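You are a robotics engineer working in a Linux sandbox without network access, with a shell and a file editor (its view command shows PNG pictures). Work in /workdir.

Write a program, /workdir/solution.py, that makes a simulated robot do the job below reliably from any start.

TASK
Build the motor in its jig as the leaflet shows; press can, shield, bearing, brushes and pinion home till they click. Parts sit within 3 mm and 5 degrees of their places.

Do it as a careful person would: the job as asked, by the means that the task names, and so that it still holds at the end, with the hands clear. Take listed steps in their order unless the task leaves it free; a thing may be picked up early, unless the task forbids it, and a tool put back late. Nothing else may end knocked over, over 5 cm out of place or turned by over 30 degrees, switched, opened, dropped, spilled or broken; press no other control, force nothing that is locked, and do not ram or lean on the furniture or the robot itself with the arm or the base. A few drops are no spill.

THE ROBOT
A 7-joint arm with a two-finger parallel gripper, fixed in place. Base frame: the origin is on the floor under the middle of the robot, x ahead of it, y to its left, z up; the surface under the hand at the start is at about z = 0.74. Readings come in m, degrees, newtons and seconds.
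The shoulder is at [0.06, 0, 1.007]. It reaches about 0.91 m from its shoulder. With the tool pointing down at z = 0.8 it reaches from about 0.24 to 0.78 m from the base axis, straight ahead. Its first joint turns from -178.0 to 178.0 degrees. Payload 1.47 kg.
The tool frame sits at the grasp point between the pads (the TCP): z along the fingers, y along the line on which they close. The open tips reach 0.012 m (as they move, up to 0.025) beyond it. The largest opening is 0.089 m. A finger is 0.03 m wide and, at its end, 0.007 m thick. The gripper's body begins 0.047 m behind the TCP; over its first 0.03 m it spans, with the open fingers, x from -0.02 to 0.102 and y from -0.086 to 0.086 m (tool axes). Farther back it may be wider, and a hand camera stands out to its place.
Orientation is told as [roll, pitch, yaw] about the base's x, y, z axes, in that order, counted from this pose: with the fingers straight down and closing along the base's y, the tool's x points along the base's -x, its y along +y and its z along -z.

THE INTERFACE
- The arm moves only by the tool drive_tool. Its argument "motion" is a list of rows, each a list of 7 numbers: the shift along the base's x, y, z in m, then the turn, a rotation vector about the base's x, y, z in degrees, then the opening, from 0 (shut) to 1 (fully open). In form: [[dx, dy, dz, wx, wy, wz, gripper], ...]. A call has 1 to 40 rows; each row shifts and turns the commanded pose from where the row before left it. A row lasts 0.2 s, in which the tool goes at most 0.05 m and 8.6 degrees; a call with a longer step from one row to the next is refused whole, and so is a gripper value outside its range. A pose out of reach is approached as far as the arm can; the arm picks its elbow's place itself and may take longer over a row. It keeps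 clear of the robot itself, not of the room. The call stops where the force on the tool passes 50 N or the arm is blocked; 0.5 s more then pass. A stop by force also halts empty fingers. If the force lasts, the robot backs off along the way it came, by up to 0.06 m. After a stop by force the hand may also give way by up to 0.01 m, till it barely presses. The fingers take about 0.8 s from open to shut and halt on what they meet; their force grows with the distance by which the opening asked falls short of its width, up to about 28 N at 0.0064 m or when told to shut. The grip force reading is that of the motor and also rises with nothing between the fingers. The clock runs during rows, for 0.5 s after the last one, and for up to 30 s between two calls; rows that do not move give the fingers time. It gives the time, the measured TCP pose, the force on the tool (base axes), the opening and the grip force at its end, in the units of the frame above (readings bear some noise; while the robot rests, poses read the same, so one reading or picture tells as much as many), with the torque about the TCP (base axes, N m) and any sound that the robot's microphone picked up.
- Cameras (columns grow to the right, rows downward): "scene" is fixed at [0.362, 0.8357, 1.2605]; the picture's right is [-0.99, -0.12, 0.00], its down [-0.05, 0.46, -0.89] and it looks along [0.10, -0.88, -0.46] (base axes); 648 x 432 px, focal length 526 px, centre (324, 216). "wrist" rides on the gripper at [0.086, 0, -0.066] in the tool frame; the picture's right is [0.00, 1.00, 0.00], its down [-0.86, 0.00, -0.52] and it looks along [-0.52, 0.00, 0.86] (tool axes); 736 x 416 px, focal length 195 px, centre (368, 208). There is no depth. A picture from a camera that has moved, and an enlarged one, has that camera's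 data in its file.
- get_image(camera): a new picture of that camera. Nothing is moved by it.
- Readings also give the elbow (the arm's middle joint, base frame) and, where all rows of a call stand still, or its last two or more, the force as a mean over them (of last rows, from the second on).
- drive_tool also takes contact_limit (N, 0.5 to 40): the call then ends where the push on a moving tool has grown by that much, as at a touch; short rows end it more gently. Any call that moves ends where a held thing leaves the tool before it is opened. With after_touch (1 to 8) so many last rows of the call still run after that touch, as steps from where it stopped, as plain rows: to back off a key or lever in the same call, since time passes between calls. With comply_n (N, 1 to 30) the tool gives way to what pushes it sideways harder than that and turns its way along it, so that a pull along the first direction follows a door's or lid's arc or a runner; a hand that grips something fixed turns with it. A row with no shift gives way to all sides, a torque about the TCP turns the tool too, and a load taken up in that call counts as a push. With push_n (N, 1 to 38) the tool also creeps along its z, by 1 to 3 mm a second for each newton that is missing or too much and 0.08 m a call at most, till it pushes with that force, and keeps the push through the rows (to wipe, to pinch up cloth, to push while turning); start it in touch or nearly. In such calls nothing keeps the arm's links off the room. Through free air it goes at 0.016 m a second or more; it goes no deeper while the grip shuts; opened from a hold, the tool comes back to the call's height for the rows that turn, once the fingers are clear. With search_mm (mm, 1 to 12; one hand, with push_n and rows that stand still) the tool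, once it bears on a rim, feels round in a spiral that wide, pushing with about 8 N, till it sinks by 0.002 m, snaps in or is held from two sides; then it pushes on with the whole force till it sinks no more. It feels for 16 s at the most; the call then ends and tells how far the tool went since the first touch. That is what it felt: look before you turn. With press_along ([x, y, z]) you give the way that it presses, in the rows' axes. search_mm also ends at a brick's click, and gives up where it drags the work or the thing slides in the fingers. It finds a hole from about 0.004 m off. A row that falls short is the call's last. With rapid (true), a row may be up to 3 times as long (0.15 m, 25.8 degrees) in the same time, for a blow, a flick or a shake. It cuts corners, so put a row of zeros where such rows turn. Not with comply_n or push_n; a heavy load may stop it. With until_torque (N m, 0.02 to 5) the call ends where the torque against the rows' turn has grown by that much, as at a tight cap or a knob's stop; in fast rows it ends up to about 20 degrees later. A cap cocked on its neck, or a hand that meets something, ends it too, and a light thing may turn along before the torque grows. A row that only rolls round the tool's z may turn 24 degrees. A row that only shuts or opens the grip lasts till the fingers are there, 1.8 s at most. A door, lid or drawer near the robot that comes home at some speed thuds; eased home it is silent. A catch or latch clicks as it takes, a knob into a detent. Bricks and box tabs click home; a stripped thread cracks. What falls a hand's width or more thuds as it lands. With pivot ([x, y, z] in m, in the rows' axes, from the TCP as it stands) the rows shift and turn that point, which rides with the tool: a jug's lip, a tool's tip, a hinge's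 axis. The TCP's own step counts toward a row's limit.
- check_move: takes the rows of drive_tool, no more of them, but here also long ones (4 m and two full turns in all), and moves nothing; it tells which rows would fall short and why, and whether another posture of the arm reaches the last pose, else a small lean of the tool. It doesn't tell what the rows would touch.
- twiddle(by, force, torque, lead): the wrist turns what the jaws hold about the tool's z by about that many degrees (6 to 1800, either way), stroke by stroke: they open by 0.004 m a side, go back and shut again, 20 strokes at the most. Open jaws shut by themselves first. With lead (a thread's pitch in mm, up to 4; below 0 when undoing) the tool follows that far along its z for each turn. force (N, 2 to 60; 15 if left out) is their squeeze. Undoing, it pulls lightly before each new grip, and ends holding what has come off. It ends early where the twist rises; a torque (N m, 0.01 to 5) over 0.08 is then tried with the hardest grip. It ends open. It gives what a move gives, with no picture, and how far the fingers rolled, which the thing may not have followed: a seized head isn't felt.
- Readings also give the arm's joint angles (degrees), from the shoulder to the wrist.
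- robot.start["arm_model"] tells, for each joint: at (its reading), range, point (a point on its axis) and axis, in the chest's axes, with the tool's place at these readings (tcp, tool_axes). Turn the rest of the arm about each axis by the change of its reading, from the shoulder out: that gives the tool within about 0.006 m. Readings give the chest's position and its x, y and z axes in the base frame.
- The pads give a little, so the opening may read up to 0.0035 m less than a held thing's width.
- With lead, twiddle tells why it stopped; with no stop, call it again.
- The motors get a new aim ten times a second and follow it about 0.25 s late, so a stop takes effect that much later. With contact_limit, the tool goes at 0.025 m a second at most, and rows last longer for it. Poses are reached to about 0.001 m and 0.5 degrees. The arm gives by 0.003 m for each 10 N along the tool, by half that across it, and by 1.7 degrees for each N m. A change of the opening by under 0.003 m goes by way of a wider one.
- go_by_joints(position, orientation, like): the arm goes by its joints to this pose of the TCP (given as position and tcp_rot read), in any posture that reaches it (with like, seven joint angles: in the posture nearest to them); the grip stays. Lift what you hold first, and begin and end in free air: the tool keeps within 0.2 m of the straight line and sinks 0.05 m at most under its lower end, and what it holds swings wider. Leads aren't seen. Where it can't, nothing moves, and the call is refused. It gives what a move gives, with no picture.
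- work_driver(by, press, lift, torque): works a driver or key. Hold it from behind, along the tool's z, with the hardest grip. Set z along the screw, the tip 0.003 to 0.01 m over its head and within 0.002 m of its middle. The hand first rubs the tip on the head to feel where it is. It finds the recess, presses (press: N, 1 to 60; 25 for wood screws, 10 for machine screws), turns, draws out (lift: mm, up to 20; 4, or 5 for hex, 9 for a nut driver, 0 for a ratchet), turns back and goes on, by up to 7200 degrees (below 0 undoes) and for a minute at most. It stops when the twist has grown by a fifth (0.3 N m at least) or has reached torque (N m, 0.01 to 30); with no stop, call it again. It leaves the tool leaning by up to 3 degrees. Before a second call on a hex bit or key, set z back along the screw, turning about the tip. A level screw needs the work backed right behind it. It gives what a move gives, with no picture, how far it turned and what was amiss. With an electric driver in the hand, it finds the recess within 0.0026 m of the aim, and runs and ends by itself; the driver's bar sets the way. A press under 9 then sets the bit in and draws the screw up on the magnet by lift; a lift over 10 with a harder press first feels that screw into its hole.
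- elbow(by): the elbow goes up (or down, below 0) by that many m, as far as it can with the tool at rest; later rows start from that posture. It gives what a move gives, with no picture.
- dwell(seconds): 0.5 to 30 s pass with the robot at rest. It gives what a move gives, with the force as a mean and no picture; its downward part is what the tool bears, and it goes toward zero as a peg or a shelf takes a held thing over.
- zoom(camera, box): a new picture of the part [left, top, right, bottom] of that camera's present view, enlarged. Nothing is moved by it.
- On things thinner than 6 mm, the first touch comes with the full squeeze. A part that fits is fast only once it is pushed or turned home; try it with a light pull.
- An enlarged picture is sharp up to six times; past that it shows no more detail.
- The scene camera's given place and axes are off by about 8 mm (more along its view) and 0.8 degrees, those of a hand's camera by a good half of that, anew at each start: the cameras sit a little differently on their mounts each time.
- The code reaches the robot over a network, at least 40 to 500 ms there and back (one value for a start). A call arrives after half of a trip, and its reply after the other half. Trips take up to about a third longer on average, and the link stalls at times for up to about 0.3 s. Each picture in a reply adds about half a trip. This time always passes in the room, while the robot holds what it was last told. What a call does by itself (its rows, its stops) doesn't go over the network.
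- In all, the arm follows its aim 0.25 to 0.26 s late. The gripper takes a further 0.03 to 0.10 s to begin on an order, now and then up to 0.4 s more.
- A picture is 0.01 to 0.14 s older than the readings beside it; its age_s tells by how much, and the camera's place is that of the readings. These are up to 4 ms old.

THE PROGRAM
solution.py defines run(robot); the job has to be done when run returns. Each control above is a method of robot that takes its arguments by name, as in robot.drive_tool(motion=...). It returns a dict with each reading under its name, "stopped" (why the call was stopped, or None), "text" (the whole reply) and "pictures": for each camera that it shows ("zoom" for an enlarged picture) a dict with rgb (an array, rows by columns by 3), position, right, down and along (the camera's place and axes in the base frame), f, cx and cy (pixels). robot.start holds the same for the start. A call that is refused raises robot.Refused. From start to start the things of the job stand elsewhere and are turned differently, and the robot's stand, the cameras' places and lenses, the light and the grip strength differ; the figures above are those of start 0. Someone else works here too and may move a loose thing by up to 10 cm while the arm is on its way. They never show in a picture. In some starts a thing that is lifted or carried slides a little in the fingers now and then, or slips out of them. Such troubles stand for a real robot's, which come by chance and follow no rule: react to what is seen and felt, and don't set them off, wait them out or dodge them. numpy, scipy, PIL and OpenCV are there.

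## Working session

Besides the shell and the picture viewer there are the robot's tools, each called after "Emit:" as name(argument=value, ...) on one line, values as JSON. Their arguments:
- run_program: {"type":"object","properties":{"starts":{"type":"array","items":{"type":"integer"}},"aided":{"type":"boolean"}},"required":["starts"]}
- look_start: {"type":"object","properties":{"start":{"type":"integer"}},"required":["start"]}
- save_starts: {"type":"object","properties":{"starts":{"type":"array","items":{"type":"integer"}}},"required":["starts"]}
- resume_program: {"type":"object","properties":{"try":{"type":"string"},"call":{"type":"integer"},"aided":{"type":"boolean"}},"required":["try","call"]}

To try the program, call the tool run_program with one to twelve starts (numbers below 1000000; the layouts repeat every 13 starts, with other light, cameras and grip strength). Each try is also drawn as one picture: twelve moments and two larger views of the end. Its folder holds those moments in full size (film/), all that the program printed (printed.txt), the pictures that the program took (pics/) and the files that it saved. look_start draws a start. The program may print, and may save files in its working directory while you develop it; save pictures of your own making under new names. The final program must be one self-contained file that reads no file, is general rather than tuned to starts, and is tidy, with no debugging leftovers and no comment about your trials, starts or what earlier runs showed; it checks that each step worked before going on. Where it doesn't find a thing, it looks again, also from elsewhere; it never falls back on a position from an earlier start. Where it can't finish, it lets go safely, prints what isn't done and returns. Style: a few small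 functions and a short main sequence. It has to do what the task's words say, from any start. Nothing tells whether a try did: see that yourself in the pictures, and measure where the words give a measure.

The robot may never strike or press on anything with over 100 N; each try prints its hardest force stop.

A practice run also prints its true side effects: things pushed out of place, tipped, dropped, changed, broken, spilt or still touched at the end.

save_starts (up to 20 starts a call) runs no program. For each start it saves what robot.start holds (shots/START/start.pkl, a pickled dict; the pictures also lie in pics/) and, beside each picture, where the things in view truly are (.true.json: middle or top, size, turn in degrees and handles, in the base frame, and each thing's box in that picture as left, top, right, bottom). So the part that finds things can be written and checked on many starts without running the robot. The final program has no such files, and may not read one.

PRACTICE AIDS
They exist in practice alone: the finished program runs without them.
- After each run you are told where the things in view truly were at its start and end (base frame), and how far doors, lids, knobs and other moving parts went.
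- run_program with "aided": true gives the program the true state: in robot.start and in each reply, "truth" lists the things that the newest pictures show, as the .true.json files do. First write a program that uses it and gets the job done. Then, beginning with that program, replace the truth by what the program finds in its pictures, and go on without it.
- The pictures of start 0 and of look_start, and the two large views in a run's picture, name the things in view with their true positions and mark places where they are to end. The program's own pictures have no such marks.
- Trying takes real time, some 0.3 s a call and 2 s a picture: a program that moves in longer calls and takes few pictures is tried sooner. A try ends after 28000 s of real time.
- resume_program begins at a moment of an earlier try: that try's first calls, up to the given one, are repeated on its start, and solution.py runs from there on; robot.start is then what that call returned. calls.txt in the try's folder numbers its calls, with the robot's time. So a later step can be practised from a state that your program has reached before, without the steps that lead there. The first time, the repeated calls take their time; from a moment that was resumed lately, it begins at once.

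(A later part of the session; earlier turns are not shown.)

```bash
cd /workdir; cat build.sh res.sh; wc -l src/*.py; cat src/1_geom.py src/2_vision.py
```

```text
#!/bin/sh
cd /workdir; cat src/[1-9]_*.py "$@" > solution.py
#!/bin/sh
# res.sh RUN N COUNT : build a program that resumes from runs/RUN/state_N.pkl and fits COUNT parts
cd /workdir; sed "s#STATEPATH#$1/state_$2.pkl#; s#COUNT#$3#" dev/tail_res.py > dev/tail_x.py; ./build.sh dev/head.py dev/tail_x.py
  291 src/1_geom.py
  199 src/2_vision.py
  169 src/3_arm.py
  235 src/4_survey.py
  130 src/5_plan.py
  197 src/6_steps.py
  251 src/7_build.py
   12 src/9_run.py
 1484 total
"""Builds the DC motor in its jig, in the order of the leaflet.

Lengths are in mm, angles in degrees, poses are 4 x 4 matrices. Parts are found by
fitting the edges of their models to pictures from the hand's camera.
"""
import itertools
from collections import namedtuple

import cv2
import numpy as np
from numpy.linalg import inv, norm
from scipy.optimize import least_squares
from scipy.spatial.transform import Rotation


class Trouble(Exception):
    """A step did not work."""


# ---------------------------------------------------------------- poses

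DOWN = np.diag([-1.0, 1.0, -1.0, 1.0])
UP = np.array([0.0, 0.0, 1.0])


def shift(x=0.0, y=0.0, z=0.0):
    pose = np.eye(4)
    pose[:3, 3] = x, y, z
    return pose


def turn(x=0.0, y=0.0, z=0.0):
    pose = np.eye(4)
    pose[:3, :3] = cv2.Rodrigues(np.radians([x, y, z]))[0]
    return pose


def nudge(step):
    return shift(*step[:3]) @ turn(*step[3:])


def carry(pose, points):
    return np.asarray(points, float) @ pose[:3, :3].T + pose[:3, 3]


def gap(start, end):
    """The shift and the rotation vector, in base axes, from one pose to another."""
    rotation = Rotation.from_matrix(end[:3, :3] @ start[:3, :3].T)
    return np.r_[end[:3, 3] - start[:3, 3], rotation.as_rotvec(degrees=True)]


def unit(vector):
    return vector / norm(vector)


def heading(vector):
    return np.degrees(np.arctan2(vector[1], vector[0]))


def lean(pose):
    return np.degrees(np.arccos(np.clip(pose[2, 2], -1, 1)))


# ---------------------------------------------------------------- models

def arc(radius, z, start=0, end=360, x=0, y=0):
    count = int(np.radians(end - start) * radius) + 2
    angle = np.radians(np.linspace(start, end, count + 1))
    return np.c_[x + radius * np.cos(angle), y + radius * np.sin(angle), np.full(count + 1, z)]


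def line(a, b):
    count = int(norm(np.subtract(b, a))) + 1
    return a + np.linspace(0.06, 0.94, count + 1)[:, None] * np.subtract(b, a)


def frame(*corners):
    return [line(a, b) for a, b in zip(corners, corners[1:] + corners[:1])]


def square(half, z):
    return frame((half, half, z), (-half, half, z), (-half, -half, z), (half, -half, z))


def window(x, z, half_x, half_z, y):
    return frame((x - half_x, y, z - half_z), (x + half_x, y, z - half_z),
                 (x + half_x, y, z + half_z), (x - half_x, y, z + half_z))


def around(count, edges, first=0):
    return [carry(turn(z=first + 360 * k / count), edge) for k in range(count) for edge in edges]


def block_distance(points, half_x, half_y, corner, low, high):
    """Signed distance from an upright block with rounded corners."""
    x = np.abs(points[..., 0]) - half_x + corner
    y = np.abs(points[..., 1]) - half_y + corner
    side = np.hypot(x.clip(0), y.clip(0)) + np.maximum(x, y).clip(None, 0) - corner
    end = np.maximum(low - points[..., 2], points[..., 2] - high)
    return np.hypot(side.clip(0), end.clip(0)) + np.maximum(side, end).clip(None, 0)


def rod(radius, low, high):
    return radius, radius, radius, low, high


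class Shape:
    """A thing's visible edges and its bulk, about its own z axis.

    rings: (radius, z) of round edges; rods: (radius, low, high) of round walls;
    fillets: rounded edges, as the points on their axis and the step from there to their crest;
    under: edges that show once it has fallen over;
    hull: blocks that enclose it; hollow: blocks cut out of the hull;
    period: the turn after which it looks much the same, or 0 if it is round.
    """

    def __init__(self, hull, hollow=(), rings=(), rods=(), edges=(), fillets=(), under=(), period=0):
        self.hull, self.hollow, self.rods, self.fillets, self.period = hull, hollow, rods, fillets, period
        self.edges, self.under = [arc(*ring) for ring in rings] + list(edges), list(under)
        self.height = max(block[4] for block in hull)
        self.radius = max(np.hypot(x - c, y - c) + c for x, y, c, _, _ in hull)
        self.size, reach = max(2 * self.radius, self.height), self.radius + 4
        grid = np.mgrid[-reach:reach:4, -reach:reach:4, -3:self.height + 4:4].reshape(3, -1).T
        grid = grid[np.abs(self.distance(grid) - 2.1) < 2]
        slope = np.stack([self.distance(grid + step) - self.distance(grid) for step in np.eye(3) / 100])
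        self.skin = grid - (100 * slope * self.distance(grid)).T

    def distance(self, points):
        return np.min([block_distance(points, *block) for block in self.hull], axis=0)

    def contains(self, points):
        inside = self.distance(points) < -0.25
        for block in self.hollow:
            inside &= block_distance(points, *block) > 0.25
        return inside

    def outline(self, eye, upright):
        """Points on the edges that may show from eye, and the edges' directions."""
        edges = self.edges + ([] if upright else self.under)
        for radius, low, high in self.rods:
            spread = np.degrees(np.arccos(min(1, radius / norm(eye[:2]))))
            wall = line((radius, 0, low), (radius, 0, high))
            edges += [carry(turn(z=heading(eye) + side * spread), wall) for side in (1, -1)]
        for axis, crest in self.fillets:
            rim = np.cross(axis[-1] - axis[0], eye - axis[0])
            rim *= np.sign(rim @ crest) * norm(crest) / norm(rim)
            edges.append(axis + (rim if rim @ crest > 0.6 * crest @ crest else crest))
        points = np.vstack([(edge[1:] + edge[:-1]) / 2 for edge in edges])
        ways = np.vstack([np.diff(edge, axis=0) for edge in edges])
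        stride = sum(map(len, self.edges)) // 450 + 1
        return points[::stride], (ways / norm(ways, axis=1)[:, None])[::stride]


def jig_shape():
    guide = [line((r, -16, z), (r, 16, z)) for r, z in ((28.5, 20.2), (30.2, 28), (35, 28))]
    guide += [line((30.2, y, 28), (35, y, 28)) for y in (-16, 16)]
    screw = [arc(4.4, 10.5, x=39, y=y) for y in (-53, 53)]
    plate = frame((46.9, 61, 7.7), (-46.9, 61, 7.7), (-46.9, -61, 7.7), (46.9, -61, 7.7))
    return Shape([(47, 61, 0, 0, 8), (35, 35, 0, 0, 20), (35, 16, 0, 0, 28), (16, 35, 0, 0, 28)],
                 hollow=[(28.5, 28.5, 0, 20, 29), (30.2, 30.2, 0, 26, 29)],
                 edges=around(4, guide) + around(2, screw) + plate + square(35.1, 20.2), period=180)


def cap_shape():
    side = [line((27.8, -20, 33.6), (27.8, 20, 33.6)), arc(8, 33.6, 0, 90, 19.8, 19.8)]
    slot = window(0, 22.1, 4, 4, 27.9) + window(0, 22.1, 4.8, 4.8, 28)
    corner = line((19.8, 19.8, 0), (19.8, 19.8, 33.6))
    terminals = window(-8, 21.4, 4.3, 4.7, -28.1) + window(8, 21.4, 4.3, 4.7, -28.1)
    return Shape([(28, 28, 8, 0, 33.8), rod(25.2, 0, 38.6), rod(24, 0, 40)],
                 hollow=[rod(21.6, 33.9, 41), rod(10.7, 12, 41), rod(11.6, 33, 41)],
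                 rings=[(25.2, 33.7), (25.2, 38.6), (23.9, 39.9), (21.7, 39.7), (21.5, 33.9),
                        (11.85, 33.9), (10.65, 32.6)],
                 edges=around(4, side) + around(2, slot, 90) + around(2, terminals), period=90,
                 fillets=list(zip(around(4, [corner]), around(4, [(5.7, 5.7, 0)]))),
                 under=around(4, [edge - (0, 0, 33.4) for edge in side]))


def armature_shape():
    return Shape([rod(4, 0, 116), rod(10, 13, 31), rod(11, 33, 88.5), rod(16, 35, 85),
                  rod(18.6, 42, 82), rod(3, 116, 130)],
                 rings=[(3.2, 0), (10, 13.2), (10, 30.3), (18.5, 42), (18.5, 82), (17.1, 82),
                        (6, 89.7), (4, 89.9), (4, 115.2), (3, 129.4)],
                 rods=[(4, 1, 12), (10, 14, 30), (18.6, 42, 82), (4, 91, 115), (3, 117, 129)])


def brush_shape():
    edges = square(3.5, 18) + square(3.5, 24.1) + square(3.2, 31)
    edges += around(4, [line((3.45, 3.45, 18), (3.35, 3.35, 30.5))])
    c, k, low, top = 5.65, 1.27, 1.8, 16.2
    axes = [line((c, c, low), (c, c, top)), line((c, -c, low), (c, c, low)),
            line((c, -c, top), (c, c, top))]
    fillets = list(zip(around(4, axes), around(4, [(k, k, 0), (k, 0, -k), (k, 0, k)])))
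    return Shape([(7.5, 7.5, 1.6, 1, 17), (6.5, 6.5, 1, 0, 18), (3.5, 3.5, 0.5, 0, 31)], edges=edges,
                 fillets=fillets, period=90)


def can_shape():
    magnet = [arc(25.3, 52.1, -70, 70), arc(19.6, 49.4, -70, 70)]
    for angle in (-70, 70):
        ends = [line((25.3, 0, 52.1), (22.3, 0, 52.1)), line((22.3, 0, 52.1), (19.6, 0, 49.4)),
                line((19.6, 0, 49.4), (19.6, 0, 25))]
        magnet += around(1, ends, angle)
    label = [arc(28.5, z, -126, -54) for z in (16, 43)]
    label += [carry(turn(z=angle), line((28.5, 0, 16), (28.5, 0, 43))) for angle in (-126, -54)]
    return Shape([rod(28.4, 0, 60)],
                 hollow=[rod(26.1, 51, 61), rod(26.1, -1, 8), rod(19.6, -1, 61), (8, 26, 0, -1, 61)],
                 rings=[(28.3, 60), (26.15, 60), (28.4, 0)], rods=[(28.4, 1, 59)],
                 edges=around(2, magnet) + label, under=[arc(26.15, 0)], period=180)


def shield_shape():
    rib = [line((16.2, y, 17.2), (24.4, y, 13.4)) for y in (-1.5, 1.5)]
    return Shape([rod(25.5, 0, 6), rod(28.4, 5.2, 12.2), rod(27.8, 6, 13), rod(15.8, 6, 19)],
                 hollow=[rod(7.8, -1, 20), rod(21.6, -1, 5.2), rod(11.2, 13, 20), rod(12, 18.2, 20)],
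                 rings=[(28.5, 5.2), (28.5, 12.1), (27.7, 12.9), (15.9, 12.9), (15.3, 19),
                        (12.05, 19), (11.2, 18), (7.8, 13)],
                 rods=[(28.5, 5.5, 12)], edges=around(4, rib, 45), period=90,
                 under=[arc(*ring) for ring in ((25.2, 1.3), (23.9, 0), (21.7, 0.2), (7.8, 5.2))])


def pinion_shape():
    tooth = [line((6.9, side * 1.1, 15.2), (9.3, side * 0.3, 15)) for side in (1, -1)]
    flank = [line((9.3, 0, 1), (9.3, 0, 15))] + [edge * (1, 1, -1) + (0, 0, 16) for edge in tooth]
    return Shape([rod(9.4, 1, 15), rod(6.4, 0, 16)], hollow=[rod(3.1, -1, 17), rod(3.9, 15.2, 17)],
                 rings=[(6.42, 16), (3.9, 16), (3.13, 15.1)], edges=around(12, tooth), period=30,
                 under=around(12, flank) + [arc(6.42, 0), arc(3.9, 0)])


SHAPES = {
    "jig": jig_shape(),
    "stand": Shape([(36.5, 36.5, 4, 0, 32.3)], hollow=[rod(10.7, 0, 33)], rings=[(11.1, 32.2)],
                   edges=square(36.3, 32.1), period=90),
    "cap": cap_shape(),
    "armature": armature_shape(),
    "brush": brush_shape(),
    "can": can_shape(),
    "spacer": Shape([rod(7, 0, 9.5)], hollow=[rod(4.2, -1, 10), rod(4.8, 8.8, 10)],
                    rings=[(6.97, 9.1), (6.6, 9.5), (4.85, 9.5), (4.18, 8.7), (6.9, 0.2)],
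                    rods=[(7, 0.5, 9)], under=[arc(4.85, 0)]),
    "shield": shield_shape(),
    "bearing": Shape([rod(11, 0, 11)], hollow=[rod(4.15, -1, 12)],
                     rings=[(10.75, 10.95), (9.52, 11), (5.95, 11), (4.3, 10.9), (10.9, 0.2)],
                     rods=[(11, 0.5, 10.5)], under=[arc(9.52, 0), arc(4.3, 0.1)]),
    "pinion": pinion_shape(),
}


class Thing:
    """A named shape at a pose."""

    def __init__(self, name, pose):
        self.name, self.shape, self.pose = name, SHAPES[name], pose

    def at(self, pose):
        return Thing(self.name, pose)

    @property
    def middle(self):
        return carry(self.pose, (0, 0, self.shape.height / 2))

    @property
    def skin(self):
        return carry(self.pose, self.shape.skin)

    def moved(self, step, axes):
        """The thing after a step along and about these axes."""
        return self.at(axes @ nudge(step) @ inv(axes) @ self.pose)

    def spun(self, angles):
        """The thing turned about the upright through its middle by each of the angles."""
        return [self.moved((0, 0, 0, 0, 0, angle), shift(*self.middle)) for angle in angles]


def fingertip(width):
    """How far the tips reach beyond the TCP at this opening."""
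    return np.sqrt(55 ** 2 - (width / 2 - 9) ** 2) - 29.6


def hand_boxes(width):
    """The hand as boxes (low corner, high corner) in the tool frame, the fingers first."""
    tip, half = fingertip(width), width / 2
    finger = [((-15, half, tip - 38), (15, half + 7, tip)),
              ((-8, half + 7, tip - 38), (8, half + 13, tip - 6)),
              ((-14, half, tip - 56), (14, half + 28, tip - 38)),
              ((-14, half, -105), (14, min(half + 56, 87), tip - 56))]
    boxes = np.array(finger, float)
    mirrored = np.sort(boxes * (1, -1, 1), axis=1)
    body = [((-25, -50, -95), (25, 50, -54)), ((-38, -50, -160), (38, 50, -95)),
            ((-40, -40, -290), (40, 40, -160)), ((-57, -17, -135), (-25, 17, -74)),
            ((76, -20, -100), (110, 20, -50)), ((38, -8, -135), (80, 8, -88))]
    return np.vstack([boxes, mirrored, body])


# ---------------------------------------------------------------- vision

ON_BENCH = (50, 50, 0.3, 0.2, 0.2, 30)
STRAIN = 0.004
RAY = np.cumsum(np.linspace(0.6, 3.6, 56))


def pick_pixels(image, pixels, interpolation=cv2.INTER_LINEAR):
    pixels = pixels.astype(np.float32)
    return cv2.remap(image, pixels[..., 0], pixels[..., 1], interpolation,
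                     borderMode=cv2.BORDER_REPLICATE)


def edge_field(image):
    """At each pixel a vector at twice the angle of the edge's normal, of length 0 to 1."""
    dx, dy = (cv2.Sobel(image, cv2.CV_32F, *order, scale=0.125) for order in ((1, 0), (0, 1)))
    field = np.dstack([(dx * dx - dy * dy).sum(2), 2 * (dx * dy).sum(2)])
    field = cv2.GaussianBlur(field, (0, 0), 0.7)
    size = np.sqrt(norm(field, axis=2, keepdims=True)) + 1e-3
    return field / (size * (size + 2 + 2 * np.median(size)))


def doubled(normals):
    return np.c_[normals[:, 0] ** 2 - normals[:, 1] ** 2, 2 * normals[:, 0] * normals[:, 1]]


def stencil(pixels, values, size):
    """A small picture that holds the values at the pixels."""
    kernel = np.zeros((size[1], size[0], values.shape[1]), np.float32)
    column, row = np.round(pixels).astype(int).T
    np.add.at(kernel, (row, column), values / len(values))
    return kernel


class View:
    """A picture from the hand's camera, with the camera's pose and the hand's."""

    def __init__(self, picture, mount, tool, width):
        self.rgb, self.f = picture["rgb"], picture["f"]
        self.centre = np.array([picture["cx"], picture["cy"]]) - 0.5
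        self.size = np.array(self.rgb.shape[1::-1])
        self.given = shift(*1000 * np.array(picture["position"]))
        axes = np.array([picture["right"], picture["down"], picture["along"]]).T
        self.given[:3, :3] = Rotation.from_matrix(axes).as_matrix()
        self.pose, self.tool, self.width = self.given @ mount, tool, width
        self.tone = 16 * np.sqrt(self.rgb.astype(np.float32) + 4)
        self.smooth = cv2.GaussianBlur(self.tone, (0, 0), 0.8)
        self.field = edge_field(self.smooth)

    def project(self, points, pose=None):
        local = carry(inv(self.pose if pose is None else pose), points)
        return self.f * local[..., :2] / local[..., 2:].clip(1) + self.centre

    def ground(self, pixels, z):
        """Where the rays through these pixels meet the level z."""
        rays = np.c_[(pixels - self.centre) / self.f, np.ones(len(pixels))] @ self.pose[:3, :3].T
        return self.pose[:3, 3] + rays * ((z - self.pose[2, 3]) / rays[:, 2:].clip(None, -0.05))

    def clear_of_fingers(self, points):
        eye, local = carry(inv(self.tool), self.pose[:3, 3]), carry(inv(self.tool), points)
        boxes = hand_boxes(self.width)[:8, :, None] + np.array([-0.6, 0.6])[:, None, None]
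        cuts = (boxes - eye) / (local - eye + 1e-9)
        enter, leave = cuts.min(1).max(2), cuts.max(1).min(2)
        return ~((enter < leave) & (enter < 1) & (leave > 0)).any(0)

    def shows(self, points, blockers=()):
        """Which points are in the picture and hidden by no finger and none of the blockers."""
        pixels = self.project(points)
        seen = ((pixels > 4) & (pixels < self.size - 5)).all(1) & self.clear_of_fingers(points)
        ways = self.pose[:3, 3] - points
        ways /= norm(ways, axis=1)[:, None]
        for thing in blockers:
            aside = norm(np.cross(thing.middle - points, ways), axis=1)
            near = seen & (aside < np.hypot(thing.shape.radius, thing.shape.height / 2))
            rays = points[near, None] + RAY[:, None] * ways[near, None]
            seen[near] = ~thing.shape.contains(carry(inv(thing.pose), rays)).any(1)
        return seen

    def edges(self, thing, blockers=()):
        """The thing's visible edge points, in its own frame, and their normals in the picture."""
        points, ways = thing.shape.outline(carry(inv(thing.pose), self.pose[:3, 3]), lean(thing.pose) < 45)
        along = self.project(carry(thing.pose, points + ways)) - self.project(carry(thing.pose, points))
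        normals = along[:, ::-1] * (-1, 1) / (norm(along, axis=1)[:, None] + 1e-9)
        seen = self.shows(carry(thing.pose, points), [thing, *blockers])
        return points[seen], normals[seen]

    def support(self, thing, blockers=()):
        """How well the picture bears out each visible edge point, from -1 to 1."""
        points, normals = self.edges(thing, blockers)
        if len(points) == 0:
            return np.zeros(0)
        found = pick_pixels(self.field, self.project(carry(thing.pose, points))[None])[0]
        return (found * doubled(normals)).sum(1)

    def silhouette(self, things):
        mask = np.zeros(self.rgb.shape[:2], np.uint8)
        for thing in things:
            pixels = self.project(thing.skin).clip(-5000, 5000).astype(np.int32)
            cv2.fillConvexPoly(mask, cv2.convexHull(pixels), 1)
        return mask

    def nearest_edges(self, pixels, normals, reach):
        """The distance along each normal to the likeliest edge, and its weight."""
        steps = np.arange(-reach - 1.5, reach + 1.6, 0.5)
        track = pixels[:, None] + steps[:, None] * normals[:, None]
        along = 1.5 * normals[:, None, ::-1] * (-1, 1)
        profile = sum(pick_pixels(self.smooth, track + k * along, cv2.INTER_CUBIC) for k in (-1, 0, 1))
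        slope = norm(profile[:, 2:] - profile[:, :-2], axis=2) / 3
        before, peak, after, steps = slope[:, :-2], slope[:, 1:-1], slope[:, 2:], steps[2:-2]
        weight = (peak >= before) * (peak > after) * (peak > 2) * peak / (peak + 8)
        best = np.arange(len(pixels)), (weight * np.exp(-(steps / reach) ** 2)).argmax(1)
        bend = np.minimum(before - 2 * peak + after, -1e-6)[best]
        return steps[best[1]] + ((before - after)[best] / bend / 4).clip(-0.5, 0.5), weight[best]


def flow(view, points, thing, axes):
    """How the points' pixels change with each of the thing's six steps in these axes."""
    base = view.project(carry(thing.pose, points))
    return base, np.stack([(view.project(carry(thing.moved(step, axes).pose, points)) - base) * 100
                           for step in np.eye(6) / 100], axis=-1)


def refine(guess, step, views, axes, slack, blockers, reaches):
    """Improve a step that takes a guess onto the edges in the views."""
    stiffness = np.diag(slack ** -2)
    if not guess.shape.period:
        axis = guess.pose[:3, 2] @ axes[:3, :3]
        stiffness[3:, 3:] += 100 * np.outer(axis, axis)
    seen = [view.edges(guess.moved(step, axes), blockers) for view in views]
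    for reach in reaches:
        rows = [np.zeros((0, 8))]
        for view, (points, normals) in zip(views, seen):
            if len(points) > 10:
                pixels, change = flow(view, points, guess.moved(step, axes), axes)
                miss, weight = view.nearest_edges(pixels, normals, reach)
                rows.append(np.c_[np.einsum("ni,nij->nj", normals, change), miss,
                                  weight * 30 / len(points)])
        rows, more = np.vstack(rows), np.zeros(6)
        slopes, miss = rows[:, :6], rows[:, 6]
        for _ in range(5):
            weight = rows[:, 7] / (1 + ((miss - slopes @ more) / max(0.6, reach / 3)) ** 2)
            more = np.linalg.solve(slopes.T @ (slopes * weight[:, None]) + stiffness,
                                   slopes.T @ (weight * miss) - stiffness @ step)
        step = step + more
    return step


def score(thing, views, blockers=()):
    support = np.concatenate([view.support(thing, blockers) for view in views])
    return support.sum() / max(len(support), 25)


def proof(thing, views, blockers=()):
    """The weight of what speaks for a pose: edges that are there count for it, missing ones against."""
    return sum((view.support(thing, blockers) - 0.35).sum() for view in views)


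def slide(guesses, view, axes, slack, reach, blockers):
    """For each guess the shift, up to reach mm, at which its edges suit best; the best come first."""
    pixel = view.f / norm(guesses[0].middle - view.pose[:3, 3])
    scale = min(1.0, 110 / (pixel * guesses[0].shape.size))
    span = int(reach * pixel * scale) + 1
    small = cv2.resize(view.smooth, None, fx=scale, fy=scale, interpolation=cv2.INTER_AREA)
    field = cv2.copyMakeBorder(cv2.GaussianBlur(edge_field(small), (0, 0), 0.7),
                               *[span + 2] * 4, cv2.BORDER_CONSTANT)
    offsets = np.mgrid[-span:span + 1, -span:span + 1].T.reshape(-1, 2) / scale
    ranked = []
    for guess in guesses:
        points, normals = view.edges(guess, blockers)
        if len(points) < 15:
            continue
        pixels, change = flow(view, points, guess, axes)
        pixels = (pixels + 0.5) * scale + span + 1.5
        low, high = pixels.min(0).astype(int), pixels.max(0).astype(int) + 2
        patch = field[low[1] - span:high[1] + span, low[0] - span:high[0] + span]
        fits = cv2.matchTemplate(patch, stencil(pixels - low, doubled(normals), high - low), cv2.TM_CCORR)
        strains = offsets @ np.linalg.pinv(change.mean(0)[:, :3] * slack[:3]).T
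        fits = fits.ravel() - STRAIN * (strains ** 2).sum(1)
        ranked.append((fits.max(), guess, np.r_[strains[fits.argmax()] * slack[:3], 0, 0, 0]))
    return [entry[1:] for entry in sorted(ranked, key=lambda entry: -entry[0])]


def locate(guesses, views, slack=ON_BENCH, reach=12, blockers=(), axes=None):
    """The thing near one of the guesses that suits the views best, and its score.

    slack is the thing's likely leeway along and about the axes, by default upright ones.
    """
    axes, slack = shift(*guesses[0].middle) if axes is None else axes, np.array(slack, float)
    starts = slide(guesses, views[0], axes, slack, reach, blockers)[:3]
    results = [(0.0, guesses[0], 0.0)]
    for guess, step in starts + [(guesses[0], np.zeros(6))] * (len(guesses) == 1):
        for reaches in (7, 5, 4), (4, 3, 2, 1.5):
            step = refine(guess, step, views, axes, slack, blockers, reaches)
        thing = guess.moved(step, axes)
        fit = score(thing, views, blockers)
        results.append((fit - STRAIN * ((step / slack) ** 2).sum(), thing, fit))
    return max(results, key=lambda result: result[0])[1:]
```

```bash
cd /workdir; cat src/3_arm.py src/4_survey.py
```

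```text
# ---------------------------------------------------------------- arm

FULL_WIDTH = 88.7
PLAY = 12
STILL = np.zeros(6)
JOINT_LOW = np.array([-150, -100, -1, 18, -130, -85, -160])
JOINT_HIGH = np.array([150, 105, 1, 174, 130, 165, 160])


class Chain:
    """The arm's kinematics, with the elbow straight above the line from shoulder to wrist."""

    def __init__(self, start):
        model, chest = start["arm_model"], shift(*1000 * np.array(start["chest position"]))
        chest[:3, :3] = np.array(start["chest axes"]).T
        self.rest = np.array(model["at"])
        self.points = carry(chest, 1000 * np.array(model["point"]))
        self.axes = np.array(model["axis"]) @ chest[:3, :3].T
        tool = shift(*1000 * np.array(model["tcp"]))
        tool[:3, :3] = np.array(model["tool_axes"]).T
        self.tool = chest @ tool

    def forward(self, joints):
        """The tool's pose, and a point on each joint's axis and its direction."""
        link, points, axes = np.eye(4), [], []
        for point, axis, angle in zip(self.points, self.axes, joints - self.rest):
            points.append(link[:3, :3] @ point + link[:3, 3])
            axes.append(link[:3, :3] @ axis)
            joint = turn(*axis * angle)
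            joint[:3, 3] = point - joint[:3, :3] @ point
            link = link @ joint
        return link @ self.tool, np.array(points), np.array(axes)

    def solve(self, pose, loosely=False):
        """Joint angles for a tool pose, or None where it is out of easy reach."""
        wrist = carry(pose, (0, 0, -250))
        joints = np.array([heading(wrist - self.points[0]), 25, 0, 95, 0, 60, 0.0])
        twist = self.forward(joints)[0][:3, :3].T @ pose[:3, :3]
        joints[6] = heading((twist[0, 0] + twist[1, 1], twist[1, 0] - twist[0, 1]))
        for _ in range(25):
            tool, points, axes = self.forward(joints)
            miss = gap(tool, pose) * (1, 1, 1, 5, 5, 5)
            if norm(miss) < 0.5:
                joints[6] = (joints[6] + 180) % 360 - 180
                return joints if loosely or ((JOINT_LOW < joints) & (joints < JOINT_HIGH)).all() else None
            slopes = np.r_[np.radians(np.cross(axes, tool[:3, 3] - points)).T, 5 * axes.T]
            slopes[:, 2] = 0
            step = slopes.T @ np.linalg.solve(slopes @ slopes.T + 0.02 * np.eye(6), miss)
            joints += step * min(1, 25 / np.abs(step).max())
        return None


class Arm:
    """Moves the hand, and looks through its camera."""

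    def __init__(self, robot):
        self.robot, self.reading = robot, robot.start
        self.chain = Chain(robot.start)
        self.opening, self.span = 1.0, 0.0
        self.clicked, self.joints = False, 0
        self.mount = np.eye(4)
        self.lens = View(robot.start["pictures"]["wrist"], self.mount, self.tool, self.width)
        self.camera = inv(self.tool) @ self.lens.given

    @property
    def tool(self):
        pose = shift(*1000 * np.array(self.reading["position"]))
        pose[:3, :3] = Rotation.from_euler("xyz", self.reading["tcp_rot"], degrees=True).as_matrix()
        return pose @ DOWN

    @property
    def width(self):
        return 1000 * self.reading["width"]

    @property
    def force(self):
        return np.array(self.reading.get("mean force") or self.reading["wrist_force"])

    @property
    def holding(self):
        """Whether the fingers are shut on something as wide as the span."""
        return -4.5 < self.width - self.span < 2

    def ask(self, control, **arguments):
        """Call the robot and listen: a snap is a joint made, a pop one that has come apart."""
        try:
            reply = getattr(self.robot, control)(**arguments)
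        except self.robot.Refused as refusal:
            raise Trouble(f"the robot refused: {refusal}")
        heard = str(reply.get("heard"))
        snaps = heard.count("snap") + heard.count("click")
        self.clicked |= snaps > 0
        self.joints += snaps - heard.count("pop")
        return reply

    def call(self, control, **arguments):
        self.reading = self.ask(control, **arguments)
        return self.reading["stopped"]

    def rows(self, steps, **options):
        """Run steps of (mm, degrees); returns why they were stopped, or None."""
        motion = [[*map(float, step[:3] / 1000), *map(float, step[3:]), self.opening] for step in steps]
        for first in range(0, len(motion), 40):
            stopped = self.call("drive_tool", motion=motion[first:first + 40], **options)
            if stopped:
                return stopped
        return None

    def drive(self, *poses, pace=30, rest=2, **options):
        """Go through tool poses in straight lines, by pace mm a row at most."""
        steps = []
        for start, end in zip((self.tool, *poses), poses):
            way = gap(start, end)
            count = int(max(norm(way[:3]) / pace, norm(way[3:]) / 7)) + 1
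            steps += [way / count] * count
        return self.rows(steps + [STILL] * rest, **options)

    def settle(self, goal):
        """Make up what a move fell short by."""
        for _ in range(3):
            if norm(gap(self.tool, goal) * (1, 1, 1, 0.7, 0.7, 0.7)) < 0.7:
                return
            if self.drive(goal):
                break
        if norm(gap(self.tool, goal)) > 2.5:
            raise Trouble("the hand did not get to its place")

    def rise(self, height):
        """Lift the hand straight up till its tips are at this height."""
        tips = carry(self.tool, (0, 0, 25))
        if tips[2] < height:
            self.drive(shift(z=height - tips[2]) @ self.tool, rest=0)

    def swing(self, goal):
        """Go to a tool pose by the joints; both ends must be in free air."""
        joints = None if goal is None else self.chain.solve(goal)
        if joints is None:
            raise Trouble("a pose is out of reach")
        angles = Rotation.from_matrix((goal @ DOWN)[:3, :3]).as_euler("xyz", degrees=True)
        return self.call("go_by_joints", position=(goal[:3, 3] / 1000).tolist(),
                         orientation=angles.tolist(), like=joints.tolist())

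    def grip(self, width):
        self.opening = float(np.clip(width / FULL_WIDTH, 0, 1))
        self.rows([STILL] * 2)

    def zoom(self, low, high):
        """An enlarged picture of this part of the camera's view."""
        half = np.maximum((high - low) / 2, self.lens.size / 12)
        half = np.minimum(half, self.lens.size / 2)
        middle = np.clip((low + high) / 2, half, self.lens.size - half)
        box = np.round([*(middle - half), *(middle + half)]).astype(int).tolist()
        picture = self.ask("zoom", camera="wrist", box=box)["pictures"]["zoom"]
        return View(picture, self.mount, self.tool, self.width)

    def look(self, points, margin):
        """A picture of these points with margin mm round them."""
        camera = self.tool @ self.camera @ self.mount
        pixels = self.lens.project(points, camera)
        spare = margin * self.lens.f / carry(inv(camera), points)[:, 2:].clip(30)
        return self.zoom((pixels - spare).min(0), (pixels + spare).max(0))

    def aimed(self, point, distance, azimuth, slant, off_axis=0):
        """The tool pose whose camera sees a point from this azimuth and slant off the upright."""
        sight = turn(z=azimuth) @ turn(y=slant)
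        camera = shift(*point) @ sight @ shift(z=distance) @ turn(y=off_axis) @ turn(x=180) @ turn(z=90)
        return camera @ inv(self.camera)


# ---------------------------------------------------------------- survey

KIT = {"cap": 1, "armature": 1, "brush": 2, "can": 1, "spacer": 1, "shield": 1, "bearing": 1,
       "pinion": 1, "stand": 1}
HUES = {"red": (-12, 11), "brass": (11, 64), "blue": (200, 255)}
TINTS = {"brush": "red", "armature": "brass", "spacer": "brass", "pinion": "brass", "stand": "blue"}
# The tilts at which a part may rest, the usual one first; some parts are alike at both ends.
RESTS = {"cap": (0, 90, 180), "armature": (90, 0), "brush": (90, 0), "can": (0, 90), "spacer": (0, 90),
         "shield": (0, 90, 180), "bearing": (0, 90), "pinion": (0, 90), "stand": (0,)}
WORK_AREA = (560, 200, 740)


def fallen(thing):
    """By how many quarter turns a thing is off its usual way up."""
    return round(abs(lean(thing.pose) - RESTS[thing.name][0]) / 90)


def least_fit(name):
    return 0.25 if name == "armature" else 0.4


def swell(mask, size):
    return cv2.dilate(mask, np.ones((size, size), np.uint8))


def opened(mask, size):
    return cv2.morphologyEx(mask, cv2.MORPH_OPEN, np.ones((size, size), np.uint8))


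def tinted(view, tint):
    hsv = cv2.cvtColor(view.rgb.astype(np.float32) / 255, cv2.COLOR_RGB2HSV)
    first, last = HUES[tint]
    return ((hsv[..., 0] - first) % 360 < last - first) & (hsv[..., 1] > 0.42) & (hsv[..., 2] > 0.1)


def clutter(view):
    """Where an overview shows something other than the bare mat."""
    tone = np.log(cv2.GaussianBlur(view.rgb.astype(np.float32), (0, 0), 0.9) + 12)
    steep = cv2.morphologyEx(tone, cv2.MORPH_GRADIENT, np.ones((4, 4), np.uint8)).max(2) > 0.24
    areas = cv2.connectedComponents(opened(1 - steep.astype(np.uint8), 7), connectivity=4)[1]
    return (areas != np.bincount(areas.ravel())[1:].argmax() + 1).astype(np.uint8)


def set_down(thing, point):
    """The thing, turned as it is, with its middle over a point and its foot at that height."""
    return thing.at(shift(*np.subtract(point, (*thing.middle[:2], thing.skin[:, 2].min()))) @ thing.pose)


def resting(name, point, tilt):
    """Guesses at how a thing with this tilt rests at a point."""
    thing = set_down(Thing(name, turn(y=tilt) @ turn(z=15 * (name == "pinion"))), point)
    step = min(10, 330 / thing.shape.size)
    return thing.spun(np.arange(0, 360 if tilt == 90 else max(thing.shape.period, 1), step))


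def find_jig(view):
    """The jig, with its x axis away from the robot, and the score of that fit."""
    radius = np.hypot(*np.mgrid[-45:46, -45:46]) * (view.pose[2, 3] - WORK_AREA[2] - 28) / view.f
    band = np.exp(-((radius - 33) / 6) ** 2).astype(np.float32)
    guides = cv2.filter2D(tinted(view, "brass").astype(np.float32), -1, band)
    x, y, _ = view.ground(np.array([cv2.minMaxLoc(guides)[3]]), WORK_AREA[2] + 28)[0]
    guesses = Thing("jig", shift(x, y, WORK_AREA[2])).spun(heading((x, y)) + np.arange(-88, 90, 4))
    return locate(guesses, [view], (30, 30, 10, 0.5, 0.5, 30), reach=35)


def fit_mount(views, jigs, level=None):
    """The camera's offset on its mount and the jig's pose that agree best with all views."""
    corners = np.vstack(around(4, [[(45, 55, 8), (32, 0, 28)]]))
    seen = [view.project(carry(jig.pose, corners)) for view, jig in zip(views, jigs)]

    def jig_pose(x):
        return shift(x[6], x[7], level or x[8]) @ turn(z=x[9])

    def misses(x):
        pixels = [view.project(carry(jig_pose(x), corners), view.given @ nudge(x[:6])) for view in views]
        return np.r_[np.ravel(np.subtract(pixels, seen)), x[:3] / 10, x[3:6]]

    start = np.r_[np.zeros(6), jigs[0].pose[:3, 3], heading(jigs[0].pose[:, 0])]
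    best = least_squares(misses, start, loss="soft_l1")
    return nudge(best.x[:6]), jig_pose(best.x), np.median(np.abs(best.fun))


def overview(arm, point):
    """A wide picture from high over a point, with the fingers left out."""
    poses = (arm.aimed(point, 390, 0, slant, 18) for slant in range(0, -65, -8))
    arm.rise(point[2] + 230)
    arm.swing(next((pose for pose in poses if arm.chain.solve(pose) is not None), None))
    arm.drive(arm.tool)
    return arm.zoom(np.array([155, 0]), np.array([581, 241]))


def circle_jig(arm):
    """Find the jig and look at it from all round; returns the views and the jig as seen in each."""
    for aside in 0, 120, -120, 240:
        jig, fit = find_jig(overview(arm, np.add(WORK_AREA, (0, aside, 0))))
        if fit < 0.4:
            continue
        views, jigs, bearing = [], [], heading(jig.middle)
        for azimuth, slant, side in ((-135, 31, 0), (-70, 52, 0), (0, 20, 100), (0, 20, -100),
                                     (70, 8, 0), (135, 42, 0)):
            point = jig.middle + turn(z=bearing)[:3, :3] @ (0, side, 6)
            pose = arm.aimed(point, 205, bearing + azimuth, slant, 6)
            if arm.chain.solve(pose) is not None:
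                arm.swing(pose)
                arm.drive(pose)
                view = arm.look(jig.middle[None], 70)
                seen, fit = locate([jig], [view], (30, 30, 30, 3, 3, 5), reach=20)
                if fit > 0.3:
                    views.append(view)
                    jigs.append(seen)
        if len(views) >= 4 and fit_mount(views, jigs)[2] < 1:
            return views, jigs
    raise Trouble("the jig was not found")


class Bench:
    """What is known to be where: the jig with what is built in it, loose things, the leaflet."""

    def __init__(self, arm, jig):
        self.arm, self.jig = arm, jig
        self.built, self.loose, self.walls = [jig], [], np.zeros((0, 3))
        self.held, self.origin, self.lost, self.upset = None, None, [], set()
        self.spots = [carry(jig.pose, (x, y, 0))
                      for x, y in ((-130, -170), (130, -170), (130, 170), (-130, 170))]
        self.spots += [carry(jig.pose, (x, y, 0))
                       for x, y in ((0, 0), (0, 380), (-200, 0), (200, 0), (0, -380))]

    @property
    def level(self):
        return self.jig.pose[2, 3]

    def others(self, *things):
        return [other for other in self.built + self.loose if other not in things]

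    def spare(self, name):
        """How many of these parts are not yet built in."""
        return KIT[name] - sum(thing.name == name for thing in self.built)

    def note(self, thing):
        """Add a loose thing, in place of the one that was seen longest ago."""
        kin = [other for other in self.loose if other.name == thing.name]
        stale = kin[:max(0, len(kin) + 1 - self.spare(thing.name))]
        self.loose = [other for other in self.loose if other not in stale] + [thing]

    def lose(self, thing):
        """Take a thing off the map; the next search begins where it was."""
        self.loose = [other for other in self.loose if other is not thing]
        self.lost = [thing]

    def missing(self, known):
        return [name for name in KIT if sum(thing.name == name for thing in known) < self.spare(name)]

    def identify(self, region, names):
        """Enlarge a region of points on a floor and tell which of the named things rests there."""
        view, middle = self.arm.look(region, 30), (region.min(0) + region.max(0)) / 2
        extent = np.ptp(region, axis=0).max()
        tints = {tint: tinted(view, tint) for tint in HUES}
        best, best_rank = None, 0
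        for name in names:
            size = SHAPES[name].size
            if size > 1.8 * extent or (name in TINTS and tints[TINTS[name]].sum() < 150):
                continue
            fits = [locate(resting(name, middle, tilt), [view], reach=max(10, extent / 2), blockers=self.others())
                    for tilt in RESTS[name][:None if name in self.upset else 1]]
            debug("  tilts", name, [(round(lean(t.pose)), round(f, 2), round(proof(t, [view], self.others()))) for t, f in fits])
            thing, fit = max(fits, key=lambda fit: proof(fit[0], [view], self.others()) + 3 * (fit is fits[0]))
            mask = view.silhouette([thing]) > 0
            shares = {tint: where[mask].sum() / (mask.sum() + 1) for tint, where in tints.items()}
            tint = max(shares, key=shares.get) if max(shares.values()) > 0.08 else None
            rank = fit * min(1, size / extent) ** 0.7 * (tint == TINTS.get(name)) * (fit > least_fit(name))
            debug("  id", name, round(lean(thing.pose)), round(fit, 2), tint, round(rank, 2), round(extent))
            if rank > best_rank:
                best, best_rank = thing, rank
        keep(view, [best] if best else [], "id")
        return best

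    def survey(self, point):
        """Bring the map up to date round a point; returns the loose things that were seen."""
        view = overview(self.arm, (*point[:2], self.level))
        mask, seen = clutter(view), []
        for thing in list(self.loose):
            if view.shows(thing.skin, self.others(thing)).mean() > 0.7:
                self.loose.remove(thing)
                if swell(mask, 3)[view.silhouette([thing]) > 0].mean() > 0.93 or self.still_there(thing):
                    self.loose.append(thing)
                    seen.append(thing)
        mask[swell(view.silhouette(self.others()), 11) > 0] = 0
        self.map_walls(view, mask)
        while (region := self.next_patch(view, mask)) is not None:
            thing = self.identify(region, self.missing(seen))
            if thing:
                self.note(thing)
                seen.append(thing)
                mask[swell(view.silhouette([thing]), 11) > 0] = 0
        keep(view, self.others(), "survey")
        return seen

    def survey_jig(self):
        """Look on the jig for what is not on the map; returns what was seen."""
        overview(self.arm, self.jig.pose[:3, 3])
        for floor in 20, 8:
            region = carry(self.jig.pose, [(-40, -40, floor), (40, 40, floor)])
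            if thing := self.identify(region, self.missing(self.loose)):
                self.note(thing)
                return [thing]
        return []

    def still_there(self, thing):
        view = self.arm.look(thing.skin, 12)
        return locate([thing], [view], reach=3, blockers=self.others(thing))[1] > least_fit(thing.name)

    def map_walls(self, view, mask):
        """Take big patches beyond the jig, such as the leaflet, out of the mask as steep slopes."""
        big = opened(mask, 75)
        mask[swell(big, 25) > 0] = 0
        rows, columns = 6 * np.array(np.nonzero(big[::6, ::6]))
        points = view.ground(np.c_[columns, rows], self.level)
        depth = cv2.distanceTransform(big, cv2.DIST_L2, 3)[rows, columns]
        points[:, 2] += (5 + 2 * depth * (view.pose[2, 3] - self.level) / view.f).clip(0, 270)
        self.walls = points[carry(inv(self.jig.pose), points)[:, 0] > 80]

    def next_patch(self, view, mask):
        """The points on the bench under the largest whole patch in the mask that is not yet tried."""
        while True:
            _, labels, boxes, _ = cv2.connectedComponentsWithStats(opened((mask == 1).astype(np.uint8), 7))
            if len(boxes) == 1:
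                return None
            label = boxes[1:, 4].argmax() + 1
            mask[labels == label] = 2
            corner, size = boxes[label, :2], boxes[label, 2:4]
            if corner.min() > 0 and (corner + size < view.size).all() and size.max() > 9:
                region = view.ground(np.argwhere(labels == label)[:, ::-1], self.level + 8)
                return region - (0, 0, 8)
```

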